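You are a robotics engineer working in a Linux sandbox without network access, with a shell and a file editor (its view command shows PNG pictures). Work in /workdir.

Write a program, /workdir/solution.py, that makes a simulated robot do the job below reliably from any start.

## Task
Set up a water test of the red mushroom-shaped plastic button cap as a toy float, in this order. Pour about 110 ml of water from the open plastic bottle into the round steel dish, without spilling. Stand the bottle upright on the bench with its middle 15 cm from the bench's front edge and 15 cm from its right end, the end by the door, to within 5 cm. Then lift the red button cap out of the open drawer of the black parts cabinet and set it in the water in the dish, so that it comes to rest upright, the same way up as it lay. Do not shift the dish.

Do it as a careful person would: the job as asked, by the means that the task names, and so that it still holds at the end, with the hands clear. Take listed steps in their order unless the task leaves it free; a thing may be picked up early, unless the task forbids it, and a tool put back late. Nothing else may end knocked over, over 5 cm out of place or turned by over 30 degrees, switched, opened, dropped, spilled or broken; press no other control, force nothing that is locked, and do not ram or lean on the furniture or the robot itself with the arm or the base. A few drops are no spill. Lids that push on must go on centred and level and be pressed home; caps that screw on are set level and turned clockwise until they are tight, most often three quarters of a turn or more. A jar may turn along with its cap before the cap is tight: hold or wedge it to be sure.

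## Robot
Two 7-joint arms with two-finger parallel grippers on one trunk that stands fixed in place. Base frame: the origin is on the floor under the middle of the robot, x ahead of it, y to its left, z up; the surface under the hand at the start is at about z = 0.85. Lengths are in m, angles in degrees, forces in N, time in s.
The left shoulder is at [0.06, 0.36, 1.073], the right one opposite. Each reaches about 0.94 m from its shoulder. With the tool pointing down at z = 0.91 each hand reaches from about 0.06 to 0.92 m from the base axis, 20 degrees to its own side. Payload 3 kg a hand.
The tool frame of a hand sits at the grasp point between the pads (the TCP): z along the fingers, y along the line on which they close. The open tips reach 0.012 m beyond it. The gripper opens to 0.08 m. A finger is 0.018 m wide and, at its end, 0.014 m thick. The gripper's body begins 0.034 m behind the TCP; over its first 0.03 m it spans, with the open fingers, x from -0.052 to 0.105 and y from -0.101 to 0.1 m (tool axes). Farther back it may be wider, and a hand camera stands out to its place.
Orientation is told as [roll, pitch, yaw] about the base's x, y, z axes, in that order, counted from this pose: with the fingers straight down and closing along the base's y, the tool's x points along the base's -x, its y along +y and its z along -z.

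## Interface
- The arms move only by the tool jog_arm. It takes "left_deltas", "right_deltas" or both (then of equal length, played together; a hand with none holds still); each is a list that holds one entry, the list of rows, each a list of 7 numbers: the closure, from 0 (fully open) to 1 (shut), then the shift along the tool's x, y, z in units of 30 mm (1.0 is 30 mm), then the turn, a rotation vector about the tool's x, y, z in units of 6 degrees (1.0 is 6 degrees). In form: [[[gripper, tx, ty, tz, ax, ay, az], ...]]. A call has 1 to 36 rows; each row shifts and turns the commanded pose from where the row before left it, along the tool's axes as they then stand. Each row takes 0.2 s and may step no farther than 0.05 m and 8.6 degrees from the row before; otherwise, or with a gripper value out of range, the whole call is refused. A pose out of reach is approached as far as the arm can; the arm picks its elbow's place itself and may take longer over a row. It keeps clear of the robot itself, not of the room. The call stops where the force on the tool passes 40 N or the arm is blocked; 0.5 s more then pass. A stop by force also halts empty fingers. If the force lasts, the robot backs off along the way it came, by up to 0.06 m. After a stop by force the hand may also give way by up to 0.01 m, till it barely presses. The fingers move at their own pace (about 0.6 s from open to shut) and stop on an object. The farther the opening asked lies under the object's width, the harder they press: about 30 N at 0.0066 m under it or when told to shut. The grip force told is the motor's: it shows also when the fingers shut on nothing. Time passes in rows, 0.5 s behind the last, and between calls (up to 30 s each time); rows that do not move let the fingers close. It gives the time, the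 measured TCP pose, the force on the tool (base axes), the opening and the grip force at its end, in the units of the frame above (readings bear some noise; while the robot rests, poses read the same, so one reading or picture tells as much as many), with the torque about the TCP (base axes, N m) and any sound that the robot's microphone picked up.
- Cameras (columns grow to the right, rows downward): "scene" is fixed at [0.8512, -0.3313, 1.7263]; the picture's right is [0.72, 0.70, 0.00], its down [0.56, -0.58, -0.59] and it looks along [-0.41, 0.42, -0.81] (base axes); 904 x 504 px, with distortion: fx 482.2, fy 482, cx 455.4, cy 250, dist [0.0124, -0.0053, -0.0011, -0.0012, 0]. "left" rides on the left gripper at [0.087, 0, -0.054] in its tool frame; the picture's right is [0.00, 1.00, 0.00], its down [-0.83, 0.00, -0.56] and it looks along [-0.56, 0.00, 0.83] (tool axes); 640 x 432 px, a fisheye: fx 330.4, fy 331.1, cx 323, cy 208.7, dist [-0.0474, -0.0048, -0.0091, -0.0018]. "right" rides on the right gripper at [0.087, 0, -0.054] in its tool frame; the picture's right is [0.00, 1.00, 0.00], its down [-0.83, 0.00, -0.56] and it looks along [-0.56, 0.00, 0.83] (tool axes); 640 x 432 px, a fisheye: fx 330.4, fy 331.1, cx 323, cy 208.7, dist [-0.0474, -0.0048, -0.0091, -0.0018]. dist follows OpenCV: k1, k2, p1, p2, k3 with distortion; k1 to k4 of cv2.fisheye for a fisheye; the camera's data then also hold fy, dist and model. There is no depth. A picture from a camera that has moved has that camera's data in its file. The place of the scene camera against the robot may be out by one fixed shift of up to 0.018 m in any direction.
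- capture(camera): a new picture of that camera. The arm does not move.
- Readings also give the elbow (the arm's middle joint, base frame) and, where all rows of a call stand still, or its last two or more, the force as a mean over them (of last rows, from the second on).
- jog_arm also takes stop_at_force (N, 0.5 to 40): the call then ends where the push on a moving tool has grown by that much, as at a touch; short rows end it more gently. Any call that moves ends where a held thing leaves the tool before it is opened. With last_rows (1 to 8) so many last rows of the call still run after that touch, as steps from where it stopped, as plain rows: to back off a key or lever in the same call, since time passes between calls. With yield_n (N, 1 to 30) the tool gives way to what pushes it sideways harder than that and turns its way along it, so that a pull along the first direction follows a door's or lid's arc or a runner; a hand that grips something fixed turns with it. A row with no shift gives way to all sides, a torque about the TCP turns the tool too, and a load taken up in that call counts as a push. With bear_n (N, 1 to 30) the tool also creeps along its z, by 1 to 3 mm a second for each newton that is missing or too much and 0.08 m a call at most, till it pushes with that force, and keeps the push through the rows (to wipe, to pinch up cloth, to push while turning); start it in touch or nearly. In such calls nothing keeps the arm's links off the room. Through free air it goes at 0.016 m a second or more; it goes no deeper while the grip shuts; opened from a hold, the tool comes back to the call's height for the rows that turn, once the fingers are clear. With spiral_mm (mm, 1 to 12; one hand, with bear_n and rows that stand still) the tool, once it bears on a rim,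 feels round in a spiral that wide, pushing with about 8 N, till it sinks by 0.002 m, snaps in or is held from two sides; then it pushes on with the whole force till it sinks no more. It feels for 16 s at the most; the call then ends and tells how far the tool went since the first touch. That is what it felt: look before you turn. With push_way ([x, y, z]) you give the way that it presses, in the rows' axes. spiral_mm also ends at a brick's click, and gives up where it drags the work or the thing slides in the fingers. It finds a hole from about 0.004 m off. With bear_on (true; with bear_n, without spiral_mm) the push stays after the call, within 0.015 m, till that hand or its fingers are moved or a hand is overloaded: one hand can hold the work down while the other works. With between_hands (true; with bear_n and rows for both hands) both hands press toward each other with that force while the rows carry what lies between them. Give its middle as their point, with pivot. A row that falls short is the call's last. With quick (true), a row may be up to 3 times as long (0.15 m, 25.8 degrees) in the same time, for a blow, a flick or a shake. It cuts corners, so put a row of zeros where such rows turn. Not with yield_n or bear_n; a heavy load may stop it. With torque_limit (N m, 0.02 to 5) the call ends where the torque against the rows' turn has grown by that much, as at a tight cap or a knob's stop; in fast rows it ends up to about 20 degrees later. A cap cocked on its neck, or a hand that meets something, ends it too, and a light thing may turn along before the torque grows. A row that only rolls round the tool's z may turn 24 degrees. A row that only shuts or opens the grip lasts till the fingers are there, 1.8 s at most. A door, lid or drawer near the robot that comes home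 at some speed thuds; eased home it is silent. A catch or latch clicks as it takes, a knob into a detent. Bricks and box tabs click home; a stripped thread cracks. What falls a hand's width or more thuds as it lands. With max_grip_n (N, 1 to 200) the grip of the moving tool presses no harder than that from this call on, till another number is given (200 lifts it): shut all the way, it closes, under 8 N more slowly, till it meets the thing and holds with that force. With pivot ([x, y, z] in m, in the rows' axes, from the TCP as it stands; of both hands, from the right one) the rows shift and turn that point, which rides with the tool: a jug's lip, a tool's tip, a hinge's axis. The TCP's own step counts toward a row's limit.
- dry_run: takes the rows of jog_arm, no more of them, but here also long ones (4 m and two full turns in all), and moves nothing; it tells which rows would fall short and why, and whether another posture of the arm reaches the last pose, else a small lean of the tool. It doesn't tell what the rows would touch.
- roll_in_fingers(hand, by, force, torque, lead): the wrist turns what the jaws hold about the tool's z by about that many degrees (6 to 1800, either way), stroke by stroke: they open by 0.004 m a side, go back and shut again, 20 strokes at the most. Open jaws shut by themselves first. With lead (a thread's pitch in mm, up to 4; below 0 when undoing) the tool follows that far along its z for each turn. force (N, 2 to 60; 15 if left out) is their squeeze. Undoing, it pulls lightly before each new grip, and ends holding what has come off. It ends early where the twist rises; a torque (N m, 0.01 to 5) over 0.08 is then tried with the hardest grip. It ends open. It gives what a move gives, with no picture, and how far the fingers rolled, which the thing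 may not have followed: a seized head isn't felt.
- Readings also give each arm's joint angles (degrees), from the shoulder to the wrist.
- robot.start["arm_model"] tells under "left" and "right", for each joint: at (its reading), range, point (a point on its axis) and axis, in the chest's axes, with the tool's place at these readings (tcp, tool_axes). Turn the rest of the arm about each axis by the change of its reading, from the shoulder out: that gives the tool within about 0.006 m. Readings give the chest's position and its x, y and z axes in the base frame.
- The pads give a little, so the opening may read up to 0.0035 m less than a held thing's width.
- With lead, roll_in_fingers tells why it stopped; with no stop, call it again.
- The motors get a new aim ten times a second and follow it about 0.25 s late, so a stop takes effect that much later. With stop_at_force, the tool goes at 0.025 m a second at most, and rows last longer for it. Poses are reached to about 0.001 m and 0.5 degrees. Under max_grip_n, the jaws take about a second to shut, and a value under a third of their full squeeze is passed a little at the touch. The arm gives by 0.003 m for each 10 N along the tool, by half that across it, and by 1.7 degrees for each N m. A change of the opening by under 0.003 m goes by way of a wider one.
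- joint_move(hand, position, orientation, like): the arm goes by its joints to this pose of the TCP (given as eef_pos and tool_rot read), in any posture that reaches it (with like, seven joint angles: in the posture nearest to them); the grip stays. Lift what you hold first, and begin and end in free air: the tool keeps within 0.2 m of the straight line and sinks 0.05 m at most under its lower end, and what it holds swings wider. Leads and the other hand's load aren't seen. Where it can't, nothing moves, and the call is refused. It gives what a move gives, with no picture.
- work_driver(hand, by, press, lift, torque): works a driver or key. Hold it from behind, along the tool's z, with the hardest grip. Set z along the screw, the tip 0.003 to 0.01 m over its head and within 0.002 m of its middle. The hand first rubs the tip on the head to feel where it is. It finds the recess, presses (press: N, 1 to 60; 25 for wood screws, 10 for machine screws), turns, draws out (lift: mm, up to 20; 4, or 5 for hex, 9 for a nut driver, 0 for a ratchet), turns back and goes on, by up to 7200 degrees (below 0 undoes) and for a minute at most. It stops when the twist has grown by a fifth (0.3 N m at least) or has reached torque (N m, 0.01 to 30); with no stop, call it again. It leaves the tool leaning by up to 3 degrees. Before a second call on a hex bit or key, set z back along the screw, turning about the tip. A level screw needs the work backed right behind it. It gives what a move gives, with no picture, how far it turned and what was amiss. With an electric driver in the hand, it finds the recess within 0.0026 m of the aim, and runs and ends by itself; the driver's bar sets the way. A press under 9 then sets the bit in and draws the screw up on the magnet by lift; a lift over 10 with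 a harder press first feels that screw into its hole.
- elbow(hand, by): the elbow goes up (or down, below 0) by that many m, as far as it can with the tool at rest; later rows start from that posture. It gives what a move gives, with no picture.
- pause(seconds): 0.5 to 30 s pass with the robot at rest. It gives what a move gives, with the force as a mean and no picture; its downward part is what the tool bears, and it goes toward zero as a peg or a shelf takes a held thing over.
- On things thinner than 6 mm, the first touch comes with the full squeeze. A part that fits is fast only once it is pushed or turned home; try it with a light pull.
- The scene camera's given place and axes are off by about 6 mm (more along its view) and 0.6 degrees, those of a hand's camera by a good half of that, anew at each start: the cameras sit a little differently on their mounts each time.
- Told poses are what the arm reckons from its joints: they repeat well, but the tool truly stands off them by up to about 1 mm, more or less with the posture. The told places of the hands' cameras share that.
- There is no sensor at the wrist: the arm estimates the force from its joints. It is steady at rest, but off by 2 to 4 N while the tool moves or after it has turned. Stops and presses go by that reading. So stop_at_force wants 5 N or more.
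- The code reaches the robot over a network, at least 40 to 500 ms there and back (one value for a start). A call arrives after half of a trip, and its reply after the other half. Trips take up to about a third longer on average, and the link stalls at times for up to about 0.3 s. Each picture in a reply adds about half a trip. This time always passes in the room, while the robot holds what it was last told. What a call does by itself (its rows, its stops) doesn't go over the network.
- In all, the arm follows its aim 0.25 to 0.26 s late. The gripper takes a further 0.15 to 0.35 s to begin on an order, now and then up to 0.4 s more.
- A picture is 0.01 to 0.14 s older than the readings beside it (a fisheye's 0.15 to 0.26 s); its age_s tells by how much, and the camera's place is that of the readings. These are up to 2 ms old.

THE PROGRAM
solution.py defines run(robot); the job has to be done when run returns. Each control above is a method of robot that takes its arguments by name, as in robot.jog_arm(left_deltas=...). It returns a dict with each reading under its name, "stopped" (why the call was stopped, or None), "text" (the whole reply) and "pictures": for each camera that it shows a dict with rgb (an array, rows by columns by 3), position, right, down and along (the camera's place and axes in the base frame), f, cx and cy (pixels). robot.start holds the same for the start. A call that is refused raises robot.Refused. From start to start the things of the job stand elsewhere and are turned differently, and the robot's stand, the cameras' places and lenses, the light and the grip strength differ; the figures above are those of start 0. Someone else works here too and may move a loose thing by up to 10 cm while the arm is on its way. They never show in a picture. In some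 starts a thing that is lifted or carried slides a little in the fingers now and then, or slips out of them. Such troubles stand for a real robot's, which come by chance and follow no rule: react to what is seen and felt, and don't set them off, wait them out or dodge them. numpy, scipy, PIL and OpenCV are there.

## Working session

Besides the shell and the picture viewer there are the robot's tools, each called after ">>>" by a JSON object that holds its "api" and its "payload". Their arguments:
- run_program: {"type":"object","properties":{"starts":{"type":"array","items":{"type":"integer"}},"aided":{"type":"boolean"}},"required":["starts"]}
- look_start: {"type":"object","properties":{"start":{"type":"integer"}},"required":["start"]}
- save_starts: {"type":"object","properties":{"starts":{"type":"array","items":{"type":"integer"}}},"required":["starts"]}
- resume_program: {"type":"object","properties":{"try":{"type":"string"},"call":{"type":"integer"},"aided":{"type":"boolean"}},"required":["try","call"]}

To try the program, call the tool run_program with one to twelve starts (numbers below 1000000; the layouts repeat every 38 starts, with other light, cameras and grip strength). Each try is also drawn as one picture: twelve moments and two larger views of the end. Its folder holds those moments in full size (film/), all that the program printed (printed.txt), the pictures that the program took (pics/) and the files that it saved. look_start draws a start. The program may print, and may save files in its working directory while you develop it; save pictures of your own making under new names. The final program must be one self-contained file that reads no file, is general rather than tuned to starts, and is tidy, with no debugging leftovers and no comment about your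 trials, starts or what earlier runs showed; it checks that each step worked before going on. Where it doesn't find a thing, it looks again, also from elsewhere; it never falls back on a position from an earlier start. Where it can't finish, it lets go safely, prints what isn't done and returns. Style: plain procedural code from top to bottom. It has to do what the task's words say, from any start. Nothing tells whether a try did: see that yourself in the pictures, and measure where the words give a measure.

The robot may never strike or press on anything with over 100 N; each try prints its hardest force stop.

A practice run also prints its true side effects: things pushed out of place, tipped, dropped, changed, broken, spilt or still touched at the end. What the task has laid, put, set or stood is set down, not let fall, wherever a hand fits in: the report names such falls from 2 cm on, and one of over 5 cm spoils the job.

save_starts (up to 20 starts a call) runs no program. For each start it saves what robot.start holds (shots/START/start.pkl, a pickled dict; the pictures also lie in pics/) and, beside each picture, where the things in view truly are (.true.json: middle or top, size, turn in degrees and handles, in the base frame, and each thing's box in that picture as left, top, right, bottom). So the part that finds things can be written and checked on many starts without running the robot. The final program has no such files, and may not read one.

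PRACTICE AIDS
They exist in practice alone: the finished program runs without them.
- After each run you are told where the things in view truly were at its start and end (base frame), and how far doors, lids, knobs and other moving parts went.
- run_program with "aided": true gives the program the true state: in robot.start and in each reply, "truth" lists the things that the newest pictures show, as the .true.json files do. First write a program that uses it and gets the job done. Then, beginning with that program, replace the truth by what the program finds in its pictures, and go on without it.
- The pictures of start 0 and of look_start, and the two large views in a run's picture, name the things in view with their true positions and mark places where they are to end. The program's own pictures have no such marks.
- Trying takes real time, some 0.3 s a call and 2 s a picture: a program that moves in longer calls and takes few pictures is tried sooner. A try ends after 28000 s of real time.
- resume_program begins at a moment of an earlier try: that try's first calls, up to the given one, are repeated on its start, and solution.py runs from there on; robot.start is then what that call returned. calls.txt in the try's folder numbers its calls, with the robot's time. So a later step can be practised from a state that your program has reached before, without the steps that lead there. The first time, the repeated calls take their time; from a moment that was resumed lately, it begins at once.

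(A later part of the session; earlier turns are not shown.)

```bash
cd /workdir && cat src/a_head.py src/h_run.py src/dev.py && cat tmp/x5.py tmp/base.py
```

```text
"""Pour water into the dish, stand the bottle by the bench's corner, float the button cap.

A pose is [x, y, z, heading, dip]: the TCP, the compass direction in which the fingers
lean and their angle under the level (degrees), with the camera on top. Headings are not
wrapped, so they also tell which way round the wrist is wound.
"""
import cv2
import numpy as np
from scipy import ndimage
from scipy.optimize import least_squares
from scipy.spatial.transform import Rotation

UP = np.array([0.0, 0.0, 1.0])
LEVEL = np.eye(3)
HANDS = ("left", "right")
SIDE = {"left": 1.0, "right": -1.0}
OTHER = {"left": "right", "right": "left"}

# The job.
POUR_ML = 110.0
GOAL_FROM_EDGES = 0.15
BENCH_Z = 0.85
SAFE_Z = BENCH_Z + 0.25
CARRY_Z = BENCH_Z + 0.07
ATTEMPTS = 8

# Shapes of the things (m).
BOTTLE_RADIUS = 0.029
BOTTLE_HEIGHT = 0.158
MOUTH_RADIUS = 0.013
RING_RADIUS = 0.016
RING_HEIGHT = 0.141
WATERLINE_RADIUS = 0.0278
BOTTLE_ML_PER_M = 2510.0
DISH_RADIUS = 0.0516
DISH_HEIGHT = 0.0347
DISH_FLOOR = 0.0035
DISH_ML_PER_M = 6500.0
LID_HEIGHT = 0.016
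CAP_RADIUS = 0.019
CAP_RIM_HEIGHT = 0.011
FLOATING_RIM_HEIGHT = 0.0185
DRAWER_HEIGHT = 0.06

# Corners of the cabinet, of its open drawer and of the equipment beside it, from the cap in that drawer.
FURNITURE = {"cabinet": np.array([[0.06, -0.075, -0.06], [0.3, 0.43, 0.34]]),
             "drawer": np.array([[-0.058, -0.06, -0.06], [0.07, 0.06, 0.008]]),
             "equipment": np.array([[-0.36, 0.49, -0.06], [0.3, 1.5, 0.02]])}

# What stays in the bottle (ml) when it is held at a tilt (degrees).
KEPT_ML = (30.0, 70.0, 96.0, 128.0, 200.0, 250.0)
KEPT_AT_TILT = (98.7, 92.8, 89.7, 86.5, 79.0, 73.7)

# The circle by which each thing is known (the bottle's blue ring, the rims of the dish and the cap):
# the shade in which it shows, the share of it that must show, its size, and its height over the bench.
CIRCLES = {
    "bottle": dict(shade="blue", share=0.5, radius=RING_RADIUS, rounding=0.0012,
                   height=RING_HEIGHT, height_doubt=0.001, size_weight=0.3),
    "dish": dict(shade="grey", share=0.5, radius=DISH_RADIUS, rounding=0.0,
                 height=DISH_HEIGHT, height_doubt=0.0005, size_weight=1.0),
    "cap": dict(shade="red", share=0.7, radius=CAP_RADIUS, rounding=0.003,
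                height=DRAWER_HEIGHT, height_doubt=0.002, size_weight=0.1),
}

# The hand's camera, and how far it may sit off its told place (m, radians).
CAMERA_PLACE = np.array([0.087, 0.0, -0.054])
CAMERA_SIGHT = np.array([-0.56, 0.0, 0.828])
FIELD_OF_VIEW = np.radians(60)
MOUNT_DOUBT = np.array([0.003, 0.003, 0.006, 0.007, 0.007, 0.007])

# Balls (x, y, z, radius) that cover the hand, and one finger from its pad outward, in tool axes.
HAND_BALLS = np.array(
    [[0, y, -0.055, 0.023] for y in (-0.08, -0.04, 0, 0.04, 0.08)]
    + [[0, y, -0.085, 0.028] for y in (-0.075, -0.035, 0.035, 0.075)]
    + [[0, y, -0.125, 0.028] for y in (-0.062, 0.062)]
    + [[-0.036, 0, -0.074, 0.02], [-0.036, 0, -0.094, 0.02], [0.087, 0, -0.054, 0.02], [0.06, 0, -0.08, 0.015],
       [0, 0, -0.14, 0.045], [0, 0, -0.19, 0.047], [0, 0, -0.235, 0.05]])
FINGER_BALLS = np.array([[0, 0.008, 0.003, 0.012], [0, 0.02, -0.02, 0.016]])
FULL_OPENING = 0.08
WRIST_TO_TCP = 0.207
WRIST_REACH = 0.75

# Balls (back from the wrist, aside, radius) that cover the forearm.
FOREARM_BALLS = [(0.0, 0.0, 0.056), (0.0, 0.08, 0.054), (0.07, 0.08, 0.05), (0.14, 0.05, 0.055),
                 (0.2, 0.01, 0.062), (0.26, 0.0, 0.06), (0.32, 0.0, 0.065), (0.384, 0.0, 0.065)]

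# How the bottle is held: height of the grasp, dip of the fingers, its axis beyond the TCP,
# its foot over the bench, and a tilt at which nothing runs out yet.
GRASP_HEIGHT = 0.08
GRASP_DIP = 10.0
GRASP_DEPTH = 0.003
BOTTLE_LIFT = 0.07
DRY_TILT = 58.0

# How the cap is taken: an opening that fits the drawer, and the TCP's height over the bench for each dip.
CAP_OPENING = 0.047
BENCH_GRASPS = {90.0: 0.015, 70.0: 0.017, 50.0: 0.0175}


# ---------------------------------------------------------------- the job

def back_off(job):
    """Draw the working hand out of where it is, into free air."""
    hand = job["hand"]
    here = job["pose"][hand]
    way = out_of_drawer(here) if in_drawer(job, here) else [here]
    if job["held"]:
        try_move(job, hand, way + [raised(way[-1], CARRY_Z + GRASP_HEIGHT * (job["held"] == "bottle"))], 0.3)
    elif here[2] < SAFE_Z - 0.01:
        set_opening(job, hand, FULL_OPENING if here[4] < 30 else CAP_OPENING, rows=5)
        try_move(job, hand, way + [high_above(job, hand, way[-1])], 0.4)
    if not job["held"]:
        set_opening(job, hand, FULL_OPENING)


def let_go(job):
    """Put down whatever is held."""
    if job["held"] == "bottle":
        put_bottle(job, job["at"]["bottle"]["centre"])
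    elif job["held"] == "cap":
        put_cap_aside(job)


def attempt(job, step):
    """Try a step until it has worked, changing hands where one cannot reach; tells whether it did."""
    job.update(unfit=None, aim=np.zeros(5), failed_aims=[])
    for count in range(ATTEMPTS):
        try:
            if count:
                back_off(job)
            if job["held"] and job["holder"] == job["unfit"]:
                let_go(job)
            step(job)
            return True
        except (Setback, job["robot"].Refused) as trouble:
            print(f"Setback: {trouble}.")
            job["failed_aims"].append(job["aim"])
            dev("SETBACK", trouble)  # DEV
    return False


def run(robot):
    job = dict(robot=robot, reply=robot.start, hand=None, held=None, drawer=None, surveys=0, water=(60.0, 235.0),
               at={}, places=[], calibrated=set(), missed={thing: [] for thing in CIRCLES},
               arm={hand: arm_model(robot.start, hand) for hand in HANDS},
               closure=dict.fromkeys(HANDS, 0.0), mount=dict.fromkeys(HANDS, np.zeros(6)))
    job["pose"] = {hand: measured_pose(job, hand, 180 * SIDE[hand]) for hand in HANDS}
    steps = [(find_things, "finding the things"), (pour_water, "pouring the water"),
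             (stand_bottle, "standing the bottle at its place"), (float_cap, "floating the cap")]
    for done, (step, _) in enumerate(steps):
        if not attempt(job, step):
            attempt(job, let_go)
            attempt(job, back_off)
            print("Not done:", ", ".join(words for _, words in steps[done:]) + ".")
            return
    print("Done.")


np.set_printoptions(precision=4, suppress=True, linewidth=220)
import json as _json, sys as _sys
_LOG = []


def dev(*a):
    _LOG.append(" ".join(str(x) for x in a))
    open("log.txt", "w").write("\n".join(_LOG) + "\n")


def dev_jog(job, hand, poses):
    r = job["reply"]
    known = ("eef_pos", "tool_rot", "force", "torque", "opening", "joint", "elbow", "chest", "clock")
    extra = [l for l in r["text"].split("\n") if not any(k in l.split(":")[0] for k in known)]
    dev("  jog", hand[0], r["clock"], len(poses), job["pose"][hand].round(3), "err", ((job["pose"][hand] - poses[-1]) * [1e3, 1e3, 1e3, 1, 1]).round(1),
        "q", np.round(r[hand + "_joint angles"]).astype(int), "F", r[hand + "_ft_force"], "o", r[hand + "_opening"], r[hand + "_finger_force"], r["stopped"] or "", extra or "")


def dev_pic(job, camera, reply):
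    f, names = _sys._getframe(2), []
    while f and f.f_code.co_name != "run":
        names.append(f.f_code.co_name)
        f = f.f_back
    T = {t["name"]: t for t in reply.get("truth") or []}
    dev("PIC", _json.dumps(dict(camera=camera, tag="<".join(names[:2]), pose=job["pose"].get(camera, np.zeros(5)).round(4).tolist(),
        mount=job["mount"].get(camera, np.zeros(6)).round(5).tolist(), at={k: p["centre"].round(4).tolist() for k, p in job["at"].items()},
        truth={k: T[n]["centre"] + [T[n]["tilt"]] for k, n in dict(bottle="distilled water bottle", dish="parts dish", cap="mushroom button cap").items() if n in T})))


_START = {'arm_model': {'left': {'at': [19.63, 5.91, 4.76, 96.77, -0.4, 77.37, 24.43], 'range': [[-164.0, 164.0], [-99.0, 99.0], [-164.0, 164.0], [6.0, 174.0], [-164.0, 164.0], [-33.0, 179.0], [-209.0, 119.0]], 'point': [[0.06, 0.36, 0.0], [0.06, 0.36, 0.0], [0.0906, 0.3491, 0.3143], [0.1654, 0.3151, 0.3059], [0.5231, 0.1531, 0.3022], [0.5231, 0.1531, 0.3022], [0.6031, 0.1165, 0.1952]], 'axis': [[0.0, 0.0, -1.0], [0.336, 0.9419, 0.0], [-0.097, 0.0346, -0.9947], [0.4126, 0.9109, -0.0085], [-0.888, 0.4043, 0.2191], [0.414, 0.9103, -0.0018], [0.0011, 0.0015, 1.0]], 'slides': [False, False, False, False, False, False, False], 'tcp': [0.603, 0.1163, 0.0952], 'tool_axes': [[-1.0, 0.0005, 0.0011], [0.0005, 1.0, -0.0015], [-0.0011, -0.0015, -1.0]]}, 'right': {'at': [-2.85, -12.31, -0.65, 114.44, -0.1, 77.85, -3.53], 'range': [[-164.0, 164.0], [-99.0, 99.0], [-164.0, 164.0], [6.0, 174.0], [-164.0, 164.0], [-33.0, 179.0], [-209.0, 119.0]], 'point': [[0.06, -0.36, 0.0], [0.06, -0.36, 0.0], [-0.0073, -0.3567, 0.3087], [0.0732, -0.3616, 0.3263], [0.4652, -0.3854, 0.3263], [0.4652, -0.3854, 0.3263], [0.5531, -0.3906, 0.2193]], 'axis': [[0.0, 0.0, 1.0], [0.0496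, 0.9988, 0.0], [-0.2129, 0.0106, 0.977], [0.0607, 0.9982, 0.0024], [0.9759, -0.0588, -0.2102], [0.0603, 0.9982, 0.0008], [0.0002, 0.0007, -1.0]], 'slides': [False, False, False, False, False, False, False], 'tcp': [0.5531, -0.3906, 0.1193], 'tool_axes': [[-1.0, -0.0012, -0.0002], [-0.0012, 1.0, 0.0007], [0.0002, 0.0007, -1.0]]}}, 'chest position': [0.0001, 0.0001, 1.0729], 'chest axes': [[1.0, 0.0, 0.0], [0.0, 1.0, 0.0], [0.0, 0.0, 1.0]]}


def truth(robot, name, cams=("scene", "left", "right")):
    for c in cams:
        for t in robot.capture(camera=c)["truth"]:
            if t["name"] == name:
                return t


def resume_job(robot, hand, drawer, dish, cap, mounts, heading=0):
    drawer = np.array([*drawer, .91])
    job = dict(robot=robot, reply=robot.start, hand=hand, held=None, drawer=drawer, surveys=1, unfit=None,
               at={}, places=[], calibrated=set(mounts), missed={thing: [] for thing in CIRCLES}, cap_dip=50, corner=drawer - [.597, .341, .06],
               arm={hand: arm_model(_START, hand) for hand in HANDS}, holder=hand,
               closure=dict(left=0.0, right=0.0), mount=dict.fromkeys(HANDS, np.zeros(6)))
    job["pose"] = {h: measured_pose(job, h, heading if h == hand else 180 * SIDE[h]) for h in HANDS}
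    expect(job, "bottle", job["corner"] + [.15, .15, .141]); expect(job, "dish", np.array([*dish, .8847])); expect(job, "cap", np.array([*cap, .861]))
    return job


def run(robot):
    job = resume_job(robot, "right", (.877, -.029), (.463, .019), (.745, -.021), {"right"}, -180)
    job["mount"]["right"] = np.array([.0028, -.0009, .0045, .0035, 0, 0])
    hand = "right"
    for k in range(5):
        go_home(job, hand, -180)
        t = truth(robot, "mushroom button cap", ["right"])
        print(t)
        expect(job, "cap", np.r_[t["centre"][:2], .861])
        if t["tilt"] > 90:
            break
        c = np.r_[t["centre"][:2], .8675]
        P = [[np.r_[c + .08 * UP, h, 44], np.r_[c, h, 44], np.r_[c + .06 * UP, h, 44]] for h in headings(hand)]
        p = go(job, hand, P, 0.6)
        feel_to(job, hand, p[1], .003)
        grip(job, hand, "cap", .038, 25)
        move(job, hand, p[2:], .4)
        go(job, hand, [[np.r_[.7, -.05, .94, h, 148]] for h in headings(hand)], .6)
        release(job, hand, CAP_OPENING)
    print(attempt(job, float_cap))


_START = {'arm_model': {'left': {'at': [19.63, 5.91, 4.76, 96.77, -0.4, 77.37, 24.43], 'range': [[-164.0, 164.0], [-99.0, 99.0], [-164.0, 164.0], [6.0, 174.0], [-164.0, 164.0], [-33.0, 179.0], [-209.0, 119.0]], 'point': [[0.06, 0.36, 0.0], [0.06, 0.36, 0.0], [0.0906, 0.3491, 0.3143], [0.1654, 0.3151, 0.3059], [0.5231, 0.1531, 0.3022], [0.5231, 0.1531, 0.3022], [0.6031, 0.1165, 0.1952]], 'axis': [[0.0, 0.0, -1.0], [0.336, 0.9419, 0.0], [-0.097, 0.0346, -0.9947], [0.4126, 0.9109, -0.0085], [-0.888, 0.4043, 0.2191], [0.414, 0.9103, -0.0018], [0.0011, 0.0015, 1.0]], 'slides': [False, False, False, False, False, False, False], 'tcp': [0.603, 0.1163, 0.0952], 'tool_axes': [[-1.0, 0.0005, 0.0011], [0.0005, 1.0, -0.0015], [-0.0011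, -0.0015, -1.0]]}, 'right': {'at': [-2.85, -12.31, -0.65, 114.44, -0.1, 77.85, -3.53], 'range': [[-164.0, 164.0], [-99.0, 99.0], [-164.0, 164.0], [6.0, 174.0], [-164.0, 164.0], [-33.0, 179.0], [-209.0, 119.0]], 'point': [[0.06, -0.36, 0.0], [0.06, -0.36, 0.0], [-0.0073, -0.3567, 0.3087], [0.0732, -0.3616, 0.3263], [0.4652, -0.3854, 0.3263], [0.4652, -0.3854, 0.3263], [0.5531, -0.3906, 0.2193]], 'axis': [[0.0, 0.0, 1.0], [0.0496, 0.9988, 0.0], [-0.2129, 0.0106, 0.977], [0.0607, 0.9982, 0.0024], [0.9759, -0.0588, -0.2102], [0.0603, 0.9982, 0.0008], [0.0002, 0.0007, -1.0]], 'slides': [False, False, False, False, False, False, False], 'tcp': [0.5531, -0.3906, 0.1193], 'tool_axes': [[-1.0, -0.0012, -0.0002], [-0.0012, 1.0, 0.0007], [0.0002, 0.0007, -1.0]]}}, 'chest position': [0.0001, 0.0001, 1.0729], 'chest axes': [[1.0, 0.0, 0.0], [0.0, 1.0, 0.0], [0.0, 0.0, 1.0]]}


def truth(robot, name, cams=("scene", "left", "right")):
    for c in cams:
        for t in robot.capture(camera=c)["truth"]:
            if t["name"] == name:
                return t


def resume_job(robot, hand, drawer, dish, cap, mounts, heading=0):
    drawer = np.array([*drawer, .91])
    job = dict(robot=robot, reply=robot.start, hand=hand, held=None, drawer=drawer, surveys=1, unfit=None,
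               at={}, places=[], calibrated=set(mounts), missed={thing: [] for thing in CIRCLES}, cap_dip=50, corner=drawer - [.597, .341, .06],
               arm={hand: arm_model(_START, hand) for hand in HANDS}, holder=hand,
               closure=dict(left=0.0, right=0.0), mount=dict.fromkeys(HANDS, np.zeros(6)))
    job["pose"] = {h: measured_pose(job, h, heading if h == hand else 180 * SIDE[h]) for h in HANDS}
    expect(job, "bottle", job["corner"] + [.15, .15, .141]); expect(job, "dish", np.array([*dish, .8847])); expect(job, "cap", np.array([*cap, .861]))
    return job
```

```bash
cd /workdir && ./mk && nproc && (nohup python3 dev/fake.py none,fall 1 > tmp/fake1.txt 2>&1 &) ; cd /workdir && (nohup python3 dev/fake.py flip 1 > tmp/fake2.txt 2>&1 &) ; cat src/b_geom.py src/c_motion.py
```

```text
1227 solution.py
2


class Setback(Exception):
    """A step of the job did not work."""


# ---------------------------------------------------------------- geometry

def unit(v):
    return v / np.linalg.norm(v, axis=-1, keepdims=True)


def compass(heading):
    a = np.radians(heading)
    return np.stack([np.cos(a), np.sin(a), np.zeros_like(a)], -1)


def pitched(angle):
    return Rotation.from_euler("y", angle, degrees=True).as_matrix()


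def tool_axes(pose):
    """Rotation matrices (columns x, y, z) of one pose or of an array of poses."""
    ahead = compass(pose[..., 3])
    dip = np.radians(pose[..., 4])[..., None]
    x = np.sin(dip) * ahead + np.cos(dip) * UP
    z = np.cos(dip) * ahead - np.sin(dip) * UP
    return np.stack([x, np.cross(z, x), z], -1)


def pose_with(tool_point, place, heading, dip):
    """The pose that brings a point given in tool axes to a place."""
    pose = np.array([*place, heading, dip], float)
    pose[:3] -= tool_axes(pose) @ tool_point
    return pose


def view_pose(target, distance, heading, dip):
    return pose_with(CAMERA_PLACE + distance * CAMERA_SIGHT, target, heading, dip)


def shifted(pose, shift):
    return pose + np.r_[shift, 0.0, 0.0]


def raised(pose, z):
    return shifted(pose, max(0.0, z - pose[2]) * UP)


def apart(a, b):
    """The distance of two places as seen from above."""
    return np.linalg.norm(a[:2] - b[:2])


def on_bench(place):
    return np.r_[place[:2], BENCH_Z]


# ---------------------------------------------------------------- planning

def arm_model(start, hand):
    told = start["arm_model"][hand]
    chest, axes = np.array(start["chest position"]), np.array(start["chest axes"])
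    return dict(at=np.array(told["at"]), range=np.array(told["range"]),
                point=np.array(told["point"]) @ axes + chest,
                axis=unit(np.array(told["axis"]) @ axes),
                tcp=np.array(told["tcp"]) @ axes + chest,
                tool=Rotation.from_matrix((np.array(told["tool_axes"]) @ axes).T).as_matrix())


def forward(arm, joints):
    """TCP, tool axes, joint points and joint axes for each row of joint angles."""
    turn = np.tile(np.eye(3), (len(joints), 1, 1))
    shift = np.zeros((len(joints), 3))
    points, axes = [], []
    for i, (point, axis) in enumerate(zip(arm["point"], arm["axis"])):
        points.append(turn @ point + shift)
        axes.append(turn @ axis)
        change = np.outer(joints[:, i] - arm["at"][i], axis)
        turn = turn @ Rotation.from_rotvec(change, degrees=True).as_matrix()
        shift = points[-1] - turn @ point
    return turn @ arm["tcp"] + shift, turn @ arm["tool"], np.stack(points, 1), np.stack(axes, 1)


def step_joints(arm, joints, poses):
    """The nearest joint angles that reach the poses, the distance left, and how far from singular they are."""
    wanted = tool_axes(poses)
    for _ in range(4):
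        tcp, tool, points, axes = forward(arm, joints)
        twist = Rotation.from_matrix(wanted @ tool.transpose(0, 2, 1)).as_rotvec()
        error = np.hstack([poses[:, :3] - tcp, 0.3 * twist])
        rates = np.concatenate([np.cross(axes, tcp[:, None] - points), 0.3 * axes], 2)
        square = rates.transpose(0, 2, 1) @ rates + 5e-5 * np.eye(6)
        change = np.degrees(rates @ np.linalg.solve(square, error[..., None]))[..., 0]
        joints = np.clip(joints + np.clip(change, -15, 15), *arm["range"].T)
    return joints, np.linalg.norm(error, axis=1), np.linalg.svd(rates, compute_uv=False)[:, -1]


def arm_balls(arm, joints, tool_balls):
    """Centres and radii of balls that cover the tool, then the wrist, the forearm and the elbow."""
    tcp, tool, points, axes = forward(arm, joints)
    elbow, wrist = points[:, 3], points[:, 4]
    forearm = axes[:, 4] * np.sign(axes[0, 4] @ (wrist - elbow)[0])
    links = [((wrist + points[:, 6]) / 2, 0.05)]
    links += [(wrist - back * forearm + aside * axes[:, 5], radius) for back, aside, radius in FOREARM_BALLS]
    links += [(elbow + aside * axes[:, 3], 0.068) for aside in (-0.055, 0.055)]
    on_tool = tcp[:, None] + tool_balls[:, :3] @ tool.transpose(0, 2, 1)
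    return (np.concatenate([on_tool, np.stack([centre for centre, _ in links], 1)], 1),
            np.r_[tool_balls[:, 3], [radius for _, radius in links]])


def gap_to_post(points, top, radius):
    beside = np.linalg.norm(points[..., :2] - top[:2], axis=-1) - radius
    return np.hypot(np.maximum(beside, 0), np.maximum(points[..., 2] - top[2], 0))


def gap_to_box(points, low, high):
    return np.linalg.norm(np.maximum(np.maximum(low - points, points - high), 0), axis=-1)


def clearance(job, hand, joints, load, ignore):
    """Least distance of the arm and its load from the room, for each row of joints."""
    finger = FINGER_BALLS + [0, job["reply"][hand + "_opening"] / 2, 0, 0]
    tool_balls = np.vstack([load, finger, finger * [1, -1, 1, 1], HAND_BALLS])
    centres, radii = arm_balls(job["arm"][hand], joints, tool_balls)
    other = job["arm"][OTHER[hand]]
    others, other_radii = arm_balls(other, joint_angles(job, OTHER[hand])[None], HAND_BALLS)
    gap = (np.linalg.norm(centres[:, :, None] - others[0], axis=-1) - other_radii).min(2) - 0.03
    gap = np.minimum(gap, gap_to_post(centres, other["point"][0] + 0.1 * UP, 0.15))
    if "bottle" in job["at"] and "bottle" not in ignore and job["held"] != "bottle":
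        mouth = job["at"]["bottle"]["centre"] + (BOTTLE_HEIGHT - RING_HEIGHT) * UP
        gap = np.minimum(gap, gap_to_post(centres, mouth, BOTTLE_RADIUS))
    tool, body = slice(len(tool_balls)), slice(len(tool_balls) - len(HAND_BALLS), None)
    shoulder = job["arm"][hand]["point"][0]
    gap[:, tool] = np.minimum(gap[:, tool], gap_to_post(centres[:, tool], shoulder + 0.2 * UP, 0.13))
    gap[:, body] = np.minimum(gap[:, body], centres[:, body, 2] - BENCH_Z - LID_HEIGHT)
    if "dish" in job["at"] and "dish" not in ignore:
        gap = np.minimum(gap, gap_to_post(centres, job["at"]["dish"]["centre"], DISH_RADIUS))
    for name, corners in FURNITURE.items():
        if job["drawer"] is not None and name not in ignore:
            gap = np.minimum(gap, gap_to_box(centres, *(job["drawer"] + corners)))
    return (gap - radii).min(1)


def rate_paths(job, hand, paths, load, ignore):
    """How safely the arm can follow each path: over 0 it can, at 1 it has room to spare.

    ignore maps a thing's name to the legs, counted from the end, on which the hand may come close to it.
    """
    arm, paths = job["arm"][hand], np.array(paths)
    joints = np.tile(joint_angles(job, hand), (len(paths), 1))
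    here = np.tile(job["pose"][hand], (len(paths), 1))
    worst = np.ones(paths.shape[:2])
    for leg in range(paths.shape[1]):
        way = paths[:, leg] - here
        near = [name for name, legs in ignore.items() if leg - paths.shape[1] in legs]
        steps = int(max(np.abs(way[:, :3]).max() / 0.025, np.abs(way[:, 3:]).max() / 6)) + 1
        for share in np.arange(1, steps + 1) / steps:
            joints, miss, freedom = step_joints(arm, joints, here + share * way)
            slack = np.minimum(joints - arm["range"][:, 0], arm["range"][:, 1] - joints).min(1)
            room = clearance(job, hand, joints, np.reshape(load, (-1, 4)), near)
            worst[:, leg] = np.min([worst[:, leg], (slack - 2) / 15, 1.2 - miss / 0.002,
                                    (140 - np.abs(joints[:, 2])) / 80, freedom / 0.07, room / 0.025], axis=0)
        here = paths[:, leg]
    return worst.min(1), worst.mean(1)


def best_path(job, hand, paths, load=(), ignore=None, costs=0.0, enough=0.7):
    """The detour, if one is needed, that leads to the safest of the paths, and that path.

    Paths are less welcome that begin like one that led to a setback.
    """
    here, side, firsts = job["pose"][hand], SIDE[hand], np.array(paths)[:, 0]
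    costs = costs + np.abs(firsts[:, 3] - here[3]) / 2000
    for aim in job["failed_aims"]:
        costs += 0.5 * np.exp(-(((firsts - aim) / [0.08, 0.08, 0.08, 30.0, 30.0]) ** 2).sum(1))
    best, choice = -np.inf, None
    for hub, lowest in ((None, 0.0), (0.12, 0.0), (0.36, 0.0), (0.2, SAFE_Z)):
        detours = [[] for _ in paths]
        for detour, path in zip(detours, paths if hub else []):
            z = max(here[2], path[0][2], lowest)
            detour += [np.array([0.45, side * hub, z, side * np.clip(side * end[3], 20, 220),
                                 end[4] if job["held"] else 75.0]) for end in (here, path[0])]
            if lowest:
                detour[:] = [raised(here, z), *detour, raised(path[0], z)]
        routes = [detour + list(path) for detour, path in zip(detours, paths)]
        worst, mean = rate_paths(job, hand, routes, load, ignore or {})
        merit = worst + 0.3 * mean - costs - 0.05 * len(detours[0])
        k = np.argmax(np.where(worst > 0.1, merit, -np.inf))
        if worst[k] > 0.1 and merit[k] > best:
            best, choice = merit[k], (detours[k], list(paths[k]))
            job["rating"] = worst[k]  # DEV
            if worst[k] >= enough:
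                break
    if choice is None:
        job["unfit"] = hand
        raise Setback(f"the {hand} arm has no safe way to go")
    dev("  plan", hand, round(job["rating"], 2), len(choice[0]), choice[1][-1].round(3))  # DEV
    return choice


def headings(hand):
    """The headings that the wrist of a hand can be wound to."""
    return SIDE[hand] * np.arange(-120.0, 291.0, 10.0)


def joint_angles(job, hand):
    return np.array(job["reply"][hand + "_joint angles"], float)


# ---------------------------------------------------------------- moving

def measured(job, hand):
    """The TCP and the tool's axes as the arm reads them."""
    turn = Rotation.from_euler("xyz", job["reply"][hand + "_tool_rot"], degrees=True)
    return np.array(job["reply"][hand + "_eef_pos"]), turn.as_matrix() @ np.diag([-1.0, 1.0, -1.0])


def measured_pose(job, hand, near_heading):
    tcp, axes = measured(job, hand)
    heading = np.degrees(np.arctan2(axes[0, 1], -axes[1, 1]))
    heading += 360 * np.round((near_heading - heading) / 360)
    return np.r_[tcp, heading, np.degrees(np.arctan2(-axes[2, 2], axes[2, 0]))]


def jog(job, hand, poses, **options):
    """One call that takes the hand through the poses, a row each; gives why it stopped, if it did."""
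    tcp, axes = measured(job, hand)
    rows = []
    for pose in poses:
        turn = Rotation.from_matrix(axes.T @ tool_axes(pose)).as_rotvec(degrees=True)
        turn *= 8.5 / max(np.linalg.norm(turn), 8.5)
        rows.append([job["closure"][hand], *((pose[:3] - tcp) @ axes / 0.03).tolist(), *(turn / 6).tolist()])
        tcp, axes = pose[:3], axes @ Rotation.from_rotvec(turn, degrees=True).as_matrix()
    job["reply"] = job["robot"].jog_arm(**{hand + "_deltas": [rows]}, **options)
    tcp, axes = measured(job, hand)
    misses = [np.linalg.norm(p[:3] - tcp) + 0.1 * np.linalg.norm(tool_axes(p) - axes) for p in poses]
    job["pose"][hand] = measured_pose(job, hand, poses[int(np.argmin(misses))][3])
    dev_jog(job, hand, poses)  # DEV
    if job["held"] and job["reply"][job["holder"] + "_opening"] < job["width"] - 0.012:
        lost, job["held"] = job["held"], None
        expect(job, lost, np.r_[tcp[:2], resting_z(job, lost, tcp)])
        raise Setback(f"the {lost} slipped out of the fingers")
    return job["reply"]["stopped"] or (misses[-1] > 0.012 and "the arm fell short") or None


def eased(start, end, rows):
    share = np.arange(1, rows + 1) / rows
    return list(start + np.multiply.outer(share * share * (3 - 2 * share), end - start))


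def try_move(job, hand, path, pace=1.0, **options):
    """Go from pose to pose, easing in and out; gives why it stopped, if it did."""
    calls, here = [[]], job["pose"][hand]
    for pose in path:
        way = pose - here
        rows = 1.5 * max(np.linalg.norm(way[:3]) / 0.045, np.linalg.norm(way[3:]) / 8.0) / pace
        parts = int(rows // 34) + 1
        for part in range(parts):
            poses = eased(here + way * part / parts, here + way * (part + 1) / parts, int(rows / parts) + 2)
            if len(calls[-1]) + len(poses) > 36:
                calls.append([])
            calls[-1] += poses
        here = pose
    for poses in calls:
        stopped = poses and jog(job, hand, poses, **options)
        if stopped:
            return stopped
    return None


def move(job, hand, path, pace=1.0, **options):
    stopped = try_move(job, hand, path, pace, **options)
    if stopped:
        raise Setback(f"the {hand} arm was stopped ({stopped})")


def screw(job, hand, roll, advance):
    """Roll the hand about its fingers and move it along them; gives why it stopped, if it did."""
    row = [job["closure"][hand], 0.0, 0.0, advance / 0.03 / 15, 0.0, 0.0, float(roll) / 6 / 15]
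    job["reply"] = job["robot"].jog_arm(**{hand + "_deltas": [[row] * 15]})
    job["pose"][hand][:3] = measured(job, hand)[0]
    dev_jog(job, hand, [job["pose"][hand]])  # DEV
    return job["reply"]["stopped"]


def set_opening(job, hand, opening, rows=3, **options):
    """Open or shut the fingers in place; gives the opening that they came to."""
    job["closure"][hand] = float(np.clip(1 - opening / FULL_OPENING, 0, 1))
    jog(job, hand, [job["pose"][hand]] * rows, **options)
    return job["reply"][hand + "_opening"]


def go(job, hand, paths, pace=1.0, **planning):
    """Go to the first pose of the safest of the paths; gives that path."""
    detour, path = best_path(job, hand, paths, **planning)
    job["aim"] = path[0]
    move(job, hand, detour + path[:1], pace)
    return path


def feel_to(job, hand, pose, slack):
    """Go slowly to a pose, stopping at a touch; tells whether the hand came within slack of it."""
    for force in (6, 9):
        try_move(job, hand, [pose], 0.3, stop_at_force=force)
        if np.linalg.norm(job["pose"][hand][:3] - pose[:3]) < slack:
            return True
    return False


def grip(job, hand, thing, width, force):
    opening = set_opening(job, hand, 0.0, rows=8, max_grip_n=force)
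    if abs(opening - width) > 0.006:
        raise Setback(f"the fingers missed the {thing}")
    job.update(held=thing, holder=hand, width=opening)


def release(job, hand, opening):
    job["held"] = None
    set_opening(job, hand, opening, rows=5)


def high_above(job, hand, pose):
    """The pose raised into free air, and drawn toward the shoulder as far as the arm's reach demands."""
    pose = raised(pose, SAFE_Z)
    wrist = pose[:3] - WRIST_TO_TCP * tool_axes(pose)[:, 2] - job["arm"][hand]["point"][0]
    return shifted(pose, min(0.0, WRIST_REACH - np.linalg.norm(wrist)) * unit(wrist * [1, 1, 0]))


def go_home(job, hand, heading):
    """Bring the empty hand high before its shoulder, and there put the arm into its easiest posture."""
    here, side = high_above(job, hand, job["pose"][hand]), SIDE[hand]
    home = [0.58, 0.2 * side, SAFE_Z + 0.08]
    move(job, hand, [here, np.r_[home, side * np.clip(side * here[3], 30, 220), 90.0]])
    job["reply"] = job["robot"].joint_move(hand=hand, position=home, orientation=[0.0, 0.0, heading % 360 - 180],
                                           like=[17.0, 0.0, 0.0, 103.0, 0.0, 77.0, side * heading - 163])
    job["pose"][hand] = measured_pose(job, hand, heading)
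    dev_jog(job, hand, [np.r_[home, heading, 90]])  # DEV


def use_hand(job, hand):
    """Put the other arm out of the way."""
    other, side = OTHER[hand], -SIDE[hand]
    if job["hand"] == other:
        go_home(job, other, 180 * side)
        move(job, other, [np.array([0.3, 0.7 * side, SAFE_Z + 0.1, 210 * side, 90.0])])
    job["hand"] = hand
```

```bash
cd /workdir && cat src/d_vision.py src/e_find.py
```

```text
# ---------------------------------------------------------------- pictures

def make_view(picture, hand, mount):
    """A picture's camera, and its shades of colour on a scale of logarithms."""
    red, green, blue = cv2.split(np.log(cv2.GaussianBlur(np.asarray(picture["rgb"], np.float32), (0, 0), 0.8) + 10))
    grey = (red + green + blue) / 3
    return dict(hand=hand, mount=mount, place=np.array(picture["position"], float),
                axes=np.array([picture[way] for way in ("right", "down", "along")], float),
                focal=np.array([picture["f"], picture["fy"]]), middle=np.array([picture["cx"], picture["cy"]]),
                lens=[*picture["dist"][3::-1], 1.0],
                grey=grey, pale=blue, blue=blue - red - 0.5 * grey, tint=blue + green - 2 * red,
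                red=red - green - 0.7 * np.abs(cv2.GaussianBlur(green - blue, (0, 0), 1.5)))


def take_view(job, hand):
    reply = job["robot"].capture(camera=hand)
    dev_pic(job, hand, reply)  # DEV
    return make_view(reply["pictures"][hand], hand, job["mount"][hand])


def project(view, points):
    """The pixels at which points show through the fisheye; far outside the picture where they do not."""
    axes = Rotation.from_rotvec(view["mount"][3:]).as_matrix().T @ view["axes"]
    local = (points - view["place"] - view["mount"][:3] @ view["axes"]) @ axes.T
    off_axis = np.hypot(local[..., :1], local[..., 1:2]) + 1e-9
    angle = np.arctan2(off_axis, local[..., 2:])
    pixels = local[..., :2] * (angle * np.polyval(view["lens"], angle ** 2) / off_axis) * view["focal"]
    return np.where(angle < FIELD_OF_VIEW, pixels + view["middle"], -1000.0)


def sample(image, pixels):
    """The image at a table of pixels; NaN outside of it."""
    return cv2.remap(image, pixels.astype(np.float32), None, cv2.INTER_LINEAR, borderValue=np.nan)


def flatten(view, shade, origin, size, axes=LEVEL):
    """The picture laid on a plane, one cell for each millimetre from the origin on."""
    cells = np.moveaxis(np.indices(size), 0, -1)
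    return sample(view[shade], project(view, origin + cells @ axes[:, :2].T / 1000))


def likeness(view, thing, origin, size, axes=LEVEL):
    """For each cell of a plane, the share of the thing's circle that shows around it."""
    radius = 1000 * CIRCLES[thing]["radius"]
    pad = int(radius) + 6
    flat = flatten(view, CIRCLES[thing]["shade"], origin - axes[:, :2].sum(1) * pad / 1000, np.add(size, 2 * pad), axes)
    flat = cv2.GaussianBlur(flat, (0, 0), 0.7)
    slope = np.nan_to_num(cv2.Sobel(flat, -1, 0, 1) + 1j * cv2.Sobel(flat, -1, 1, 0)) / 8
    grain = slope ** 2 / (np.abs(slope) ** 2 + 0.03 ** 2)

    def beside(image, angle, outward):
        i, j = pad + np.rint((radius + outward) * np.array([np.cos(angle), np.sin(angle)])).astype(int)
        return image[i:i + size[0], j:j + size[1]]

    angles = np.radians(np.arange(0, 360, 10))
    total = np.zeros(size, np.float32)
    for a in angles:
        if thing == "bottle":
            shows = np.tanh((beside(flat, a, -1.5) - np.maximum(beside(flat, a, -6), beside(flat, a, 3))) / 0.1)
        elif thing == "cap":
            shows = np.tanh((beside(flat, a, -3) - np.maximum(beside(flat, a, 3), 0.15)) / 0.25)
        else:
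            shows = (beside(grain, a, 0) * np.exp(-2j * a)).real
        total += np.nan_to_num(shows)
    return total / len(angles)


def search(view, thing, middle, span, axes=LEVEL):
    """The share of the thing's circle that shows, and its centre, at the best place within span of middle."""
    size = np.rint(2000 * np.array(span[:2])).astype(int) + 1
    finds = []
    for height in np.linspace(-span[2], span[2], 2 * min(int(np.ceil(span[2] / 0.0015)), 14) + 1):
        origin = middle + axes @ [-span[0], -span[1], height]
        shares = likeness(view, thing, origin, size, axes)
        broad = ndimage.gaussian_filter(shares, 1.0)
        i, j = np.unravel_index(np.argmax(broad), size)
        finds.append((broad[i, j], shares[i, j], origin + axes @ [i, j, 0] / 1000))
    return max(finds, key=lambda find: find[0])[1:]


def misfit(outline, view, centre):
    """How far, in m, each point of a traced outline lies outside of the circle round centre."""
    pixels = outline["pixels"] - project(view, centre + outline["rim"])
    return (pixels * outline["outward"]).sum(1) * outline["pixel_size"]


def trace(view, thing, centre, axes, sway):
    """Fit the thing's circle to the edges near it; gives the outline, with its centre and its pitch.

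    The circle may be pitched about the second of the axes by some sway degrees.
    """
    shape, guess, doubt = CIRCLES[thing], np.r_[centre, 0.0], np.array([0.01, 0.01, 0.01, sway])
    circle = (shape["radius"] - shape["rounding"]) * compass(np.arange(0.0, 360.0, 4.0))
    pixel_size = np.linalg.norm(centre + circle @ axes.T - view["place"], axis=1) / view["focal"][0]
    scatter = 0.5 * pixel_size + 0.0001

    def placed(outline, change):
        *place, pitch = guess + change * doubt
        return dict(outline, centre=np.array(place), pitch=pitch, rim=circle @ (axes @ pitched(pitch)).T)

    def errors(outline):
        return misfit(outline, view, outline["centre"]) / scatter

    change = np.zeros(4)
    outline = placed(dict(view=view, pixel_size=pixel_size), change)
    for reach in 1 + np.array([0.003, 0.0015, 0.001]) / pixel_size.mean():
        pixels = project(view, outline["centre"] + outline["rim"])
        outward = unit((np.roll(pixels, -1, 0) - np.roll(pixels, 1, 0))[:, ::-1] * [-1, 1] + 1e-9)
        steps, step = np.linspace(-reach, reach, 81, retstep=True)
        across = steps + (shape["rounding"] / pixel_size)[:, None]
        profile = sample(view[shape["shade"]], pixels[:, None] + across[..., None] * outward[:, None])
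        fall = -ndimage.gaussian_filter(profile, (0.6, 0.6 / step), (0, 1), mode=("wrap", "nearest")) / step
        fall = np.nan_to_num(np.abs(fall) if thing == "dish" else fall)
        best = fall.argmax(1)
        clear = (fall.max(1) > 0.008) & (best > 2) & (best < len(steps) - 3)
        outline.update(pixels=pixels + steps[best, None] * outward, outward=outward * clear[:, None])
        change = least_squares(lambda c: np.r_[errors(placed(outline, c)), c], change, loss="cauchy", x_scale=0.1).x
        outline = placed(outline, change)
    fits = clear & (np.abs(errors(outline)) < 2)
    return dict(outline, outward=outward * fits[:, None], share=fits.mean())


def spot(view, thing, middle, span, axes=LEVEL, sway=0.0):
    """The outline of the thing within span of middle, or None if it does not show there."""
    share, centre = search(view, thing, middle, span, axes)
    outline = trace(view, thing, centre, axes, sway) if share > CIRCLES[thing]["share"] else None
    dev("  spot", thing, round(share, 2), outline and (round(outline["share"], 2), outline["centre"]))  # DEV
    return outline if outline and outline["share"] > 0.45 else None


def in_drawer(job, centre):
    return job["drawer"] is None or apart(centre, job["drawer"]) < 0.05


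def in_dish(job, centre):
    return apart(centre, job["at"]["dish"]["centre"]) < DISH_RADIUS - 0.012


def resting_z(job, thing, centre):
    """How high the circle of a thing lies that rests at a place."""
    if thing == "cap" and not in_drawer(job, centre):
        return BENCH_Z + (FLOATING_RIM_HEIGHT if in_dish(job, centre) else CAP_RIM_HEIGHT)
    return BENCH_Z + CIRCLES[thing]["height"]


def settle(job):
    """Fit how the hands' cameras sit on their mounts, and the places of the things, to all outlines."""
    def errors(values):
        mounts = dict(zip(HANDS, values[:12].reshape(2, 6)))
        parts = [mount / MOUNT_DOUBT for mount in mounts.values()]
        for place, centre in zip(job["places"], values[12:].reshape(-1, 3)):
            shape = CIRCLES[place["thing"]]
            parts.append([(centre[2] - resting_z(job, place["thing"], place["centre"])) / shape["height_doubt"]])
            for outline in place["outlines"]:
                off = misfit(outline, dict(outline["view"], mount=mounts[outline["view"]["hand"]]), centre)
                swelling = off.mean() / outline["share"] * outline["outward"].any(1)
                parts.append((off - (1 - shape["size_weight"]) * swelling) / (0.001 + 2 * outline["pixel_size"]))
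        return np.concatenate(parts)

    start = np.concatenate([job["mount"][hand] for hand in HANDS] + [place["centre"] for place in job["places"]])
    values = least_squares(errors, start, x_scale=0.001).x
    job["mount"] = dict(zip(HANDS, values[:12].reshape(2, 6)))
    for place, centre in zip(job["places"], values[12:].reshape(-1, 3)):
        place["centre"] = centre


def bench_edge(views, origin, size, axes):
    """How far along the first axis the last straight line lies at which the bench's plane turns paler."""
    flat = np.hstack([flatten(view, "pale", origin, size, axes) for view in views])
    step = np.tanh((flat[8:] - flat[:-8]) / 0.25)
    straight = ndimage.uniform_filter1d(np.nan_to_num(step), 60, axis=1)
    strength = ndimage.maximum_filter1d(straight, 9, axis=0).sum(1) / (np.isfinite(step).sum(1) + 100)
    lines, count = ndimage.label(strength > 0.45)
    dev("  edge", count, strength[lines == count].max())  # DEV
    if not count:
        raise Setback("an edge of the bench was not found")
    return (np.flatnonzero(lines == count).mean() + 4) / 1000


def waterline(view, foot, axes, amounts):
    """How well a gleaming line with tinted water inside it shows in the held bottle for each amount (ml)."""
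    ways = compass(np.arange(-112.0, 113.0, 2.0)) @ axes.T
    grey, tint = view["grey"], cv2.GaussianBlur(view["tint"], (0, 0), 1.5)
    shifts = 0.0004 * np.mgrid[-14:15, -5:6].reshape(2, -1).T

    def around(image, amount, outward):
        centres = foot + amount / BOTTLE_ML_PER_M * axes[:, 2] + shifts @ axes[:, :2].T
        pixels = project(view, centres[:, None] + (WATERLINE_RADIUS + outward) * ways)
        return cv2.blur(np.nan_to_num(sample(image, pixels)), (5, 1))

    scores = []
    for amount in amounts:
        line = around(grey, amount, 0.0)
        gleam = sum(np.tanh((line - around(grey, amount, outward)) / 0.02) for outward in (-0.0007, 0.0007))
        tinted = around(tint, amount, -0.001) - around(tint, amount, 0.002)
        behind_ring = tinted < -0.15
        shows = np.where(behind_ring, 0.0, gleam + np.tanh(tinted / 0.05)).mean(1) / 3
        scores.append((shows - 0.03 * (np.linalg.norm(shifts, axis=1) / 0.002) ** 1.5).max())
    return np.array(scores)


def shoulder_slope(view, centre):
    """How steeply the top of the cap, seen from low beside it, falls off toward its rim."""
    ahead = unit((centre - view["place"]) * [1, 1, 0])
    axes = np.stack([np.cross(UP, ahead), -UP, ahead], 1)
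    red = np.nan_to_num(flatten(view, "red", centre - axes @ [0.03, 0.016, 0.0], (61, 19), axes))
    heights = np.maximum.accumulate(np.clip(red / 0.6 - 0.2, 0, 1), axis=1).sum(1)
    if not 150 < heights.sum() < 650:
        raise Setback("the cap was not seen from its side")
    aside = np.arange(61) - np.average(np.arange(61), weights=heights)
    return (np.interp([-12.5, 12.5], aside, heights) - np.interp([-16.0, 16.0], aside, heights)).mean() / 3.5


# ---------------------------------------------------------------- finding

def survey(job):
    """Look over the whole bench with both hands, from other places each time."""
    change = np.array([0.06, 0.07, -0.03, 25.0, 0.0]) * np.sin(job["surveys"] * np.array([2.0, 4.0, 1.0, 5.0, 0.0]))
    job["surveys"] += 1
    views = []
    for hand in HANDS:
        use_hand(job, hand)
        for pose in ([0.56, 0.2, BENCH_Z + 0.37, 180, 92], [0.48, 0.22, BENCH_Z + 0.43, 180, 62]):
            go(job, hand, [[(pose + change) * [1, SIDE[hand], 1, SIDE[hand], 1]]])
            views.append(take_view(job, hand))
    return views


def expect(job, thing, centre):
    job["at"][thing] = dict(thing=thing, centre=centre, outlines=[])


def guess_place(job, views, thing):
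    """Expect the thing where the pictures of a survey agree on it best."""
    origin, size = job["corner"] + CIRCLES[thing]["height"] * UP, (700, 820)
    votes = sum(ndimage.maximum_filter(likeness(view, thing, origin, size), 15).clip(0) ** 3 for view in views)
    votes = ndimage.gaussian_filter(votes, 3)
    places = origin + np.moveaxis(np.indices(size), 0, -1) @ LEVEL[:2] / 1000
    for missed in job["missed"][thing]:
        votes[np.linalg.norm((places - missed)[..., :2], axis=-1) < 0.04] *= 0.5
    expect(job, thing, places[np.unravel_index(np.argmax(votes), size)])
    dev("  guess", thing, job["at"][thing]["centre"], round(votes.max(), 2), round(votes[np.linalg.norm(places - job["at"][thing]["centre"], axis=-1) > 0.06].max(), 2))  # DEV


def look(job, hand, thing, span=0.13, same=0.006):
    """Find the thing in a new picture, near its last place; gives how far off it was, or None."""
    view, before = take_view(job, hand), job["at"][thing]["centre"]
    outlines = [spot(view, thing, before, (span, span, rise)) for rise in (0.0, 0.006)]
    if not any(outlines):
        return None
    outline = max(filter(None, outlines), key=lambda found: found["share"])
    off = np.linalg.norm(project(view, before) - project(view, outline["centre"])) * outline["pixel_size"].mean()
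    if off > same or apart(before, outline["centre"]) > 0.03 or not job["at"][thing]["outlines"]:
        expect(job, thing, outline["centre"])
        job["places"].append(job["at"][thing])
    job["at"][thing]["outlines"].append(outline)
    settle(job)
    dev("  look", thing, job["at"][thing]["centre"], "off", round(off, 4), "mount", (job["mount"][hand] * [1e3, 1e3, 1e3, 57, 57, 57]).round(1))  # DEV
    return apart(before, job["at"][thing]["centre"])


def find(job, hand, thing, distance, dip, seen_from=()):
    """Have a close look at the thing, from another side than the headings given; search if it is not there."""
    seen_from, turns = list(seen_from), headings(hand)
    for attempt in range(4):
        if attempt == 2:
            job["missed"][thing].append(job["at"][thing]["centre"])
            guess_place(job, survey(job), thing)
        use_hand(job, hand)
        costs = 0.5 * np.max([np.cos(np.radians(turns - turn)).clip(-0.5) for turn in seen_from] or [0], axis=0)
        poses = [[view_pose(job["at"][thing]["centre"], distance, turn, dip)] for turn in turns]
        seen_from.append(go(job, hand, poses, costs=costs)[0][3])
        if look(job, hand, thing, same=0.018) is not None:
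            return seen_from
    raise Setback(f"the {thing} was not found")


def ready_hand(job, hand):
    """Turn to this hand; the first time, look at the dish from three sides to learn how its camera sits."""
    use_hand(job, hand)
    if hand not in job["calibrated"]:
        seen_from = []
        for distance, dip in ((0.27, 56.0), (0.27, 56.0), (0.3, 30.0)):
            seen_from = find(job, hand, "dish", distance, dip, seen_from)
        job["calibrated"].add(hand)


def choose_hand(job, favoured):
    """Ready the favoured hand, or the other one if that has just failed to reach something."""
    hand = OTHER[favoured] if job["unfit"] == favoured else favoured
    ready_hand(job, hand)
    return hand


def find_things(job):
    views = survey(job)
    front = 0.05 + bench_edge(views, np.array([0.05, -0.2, BENCH_Z]), (500, 600), LEVEL)
    right = -0.7 + bench_edge(views, np.array([front + 0.02, -0.7, BENCH_Z]), (600, 400), LEVEL[:, [1, 0, 2]])
    job["corner"] = np.array([front, right, BENCH_Z])
    for thing in CIRCLES:
        guess_place(job, views, thing)
    job["drawer"] = job["at"]["cap"]["centre"]
    dev("CORNER", job["corner"], job["drawer"] - job["corner"])  # DEV
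```

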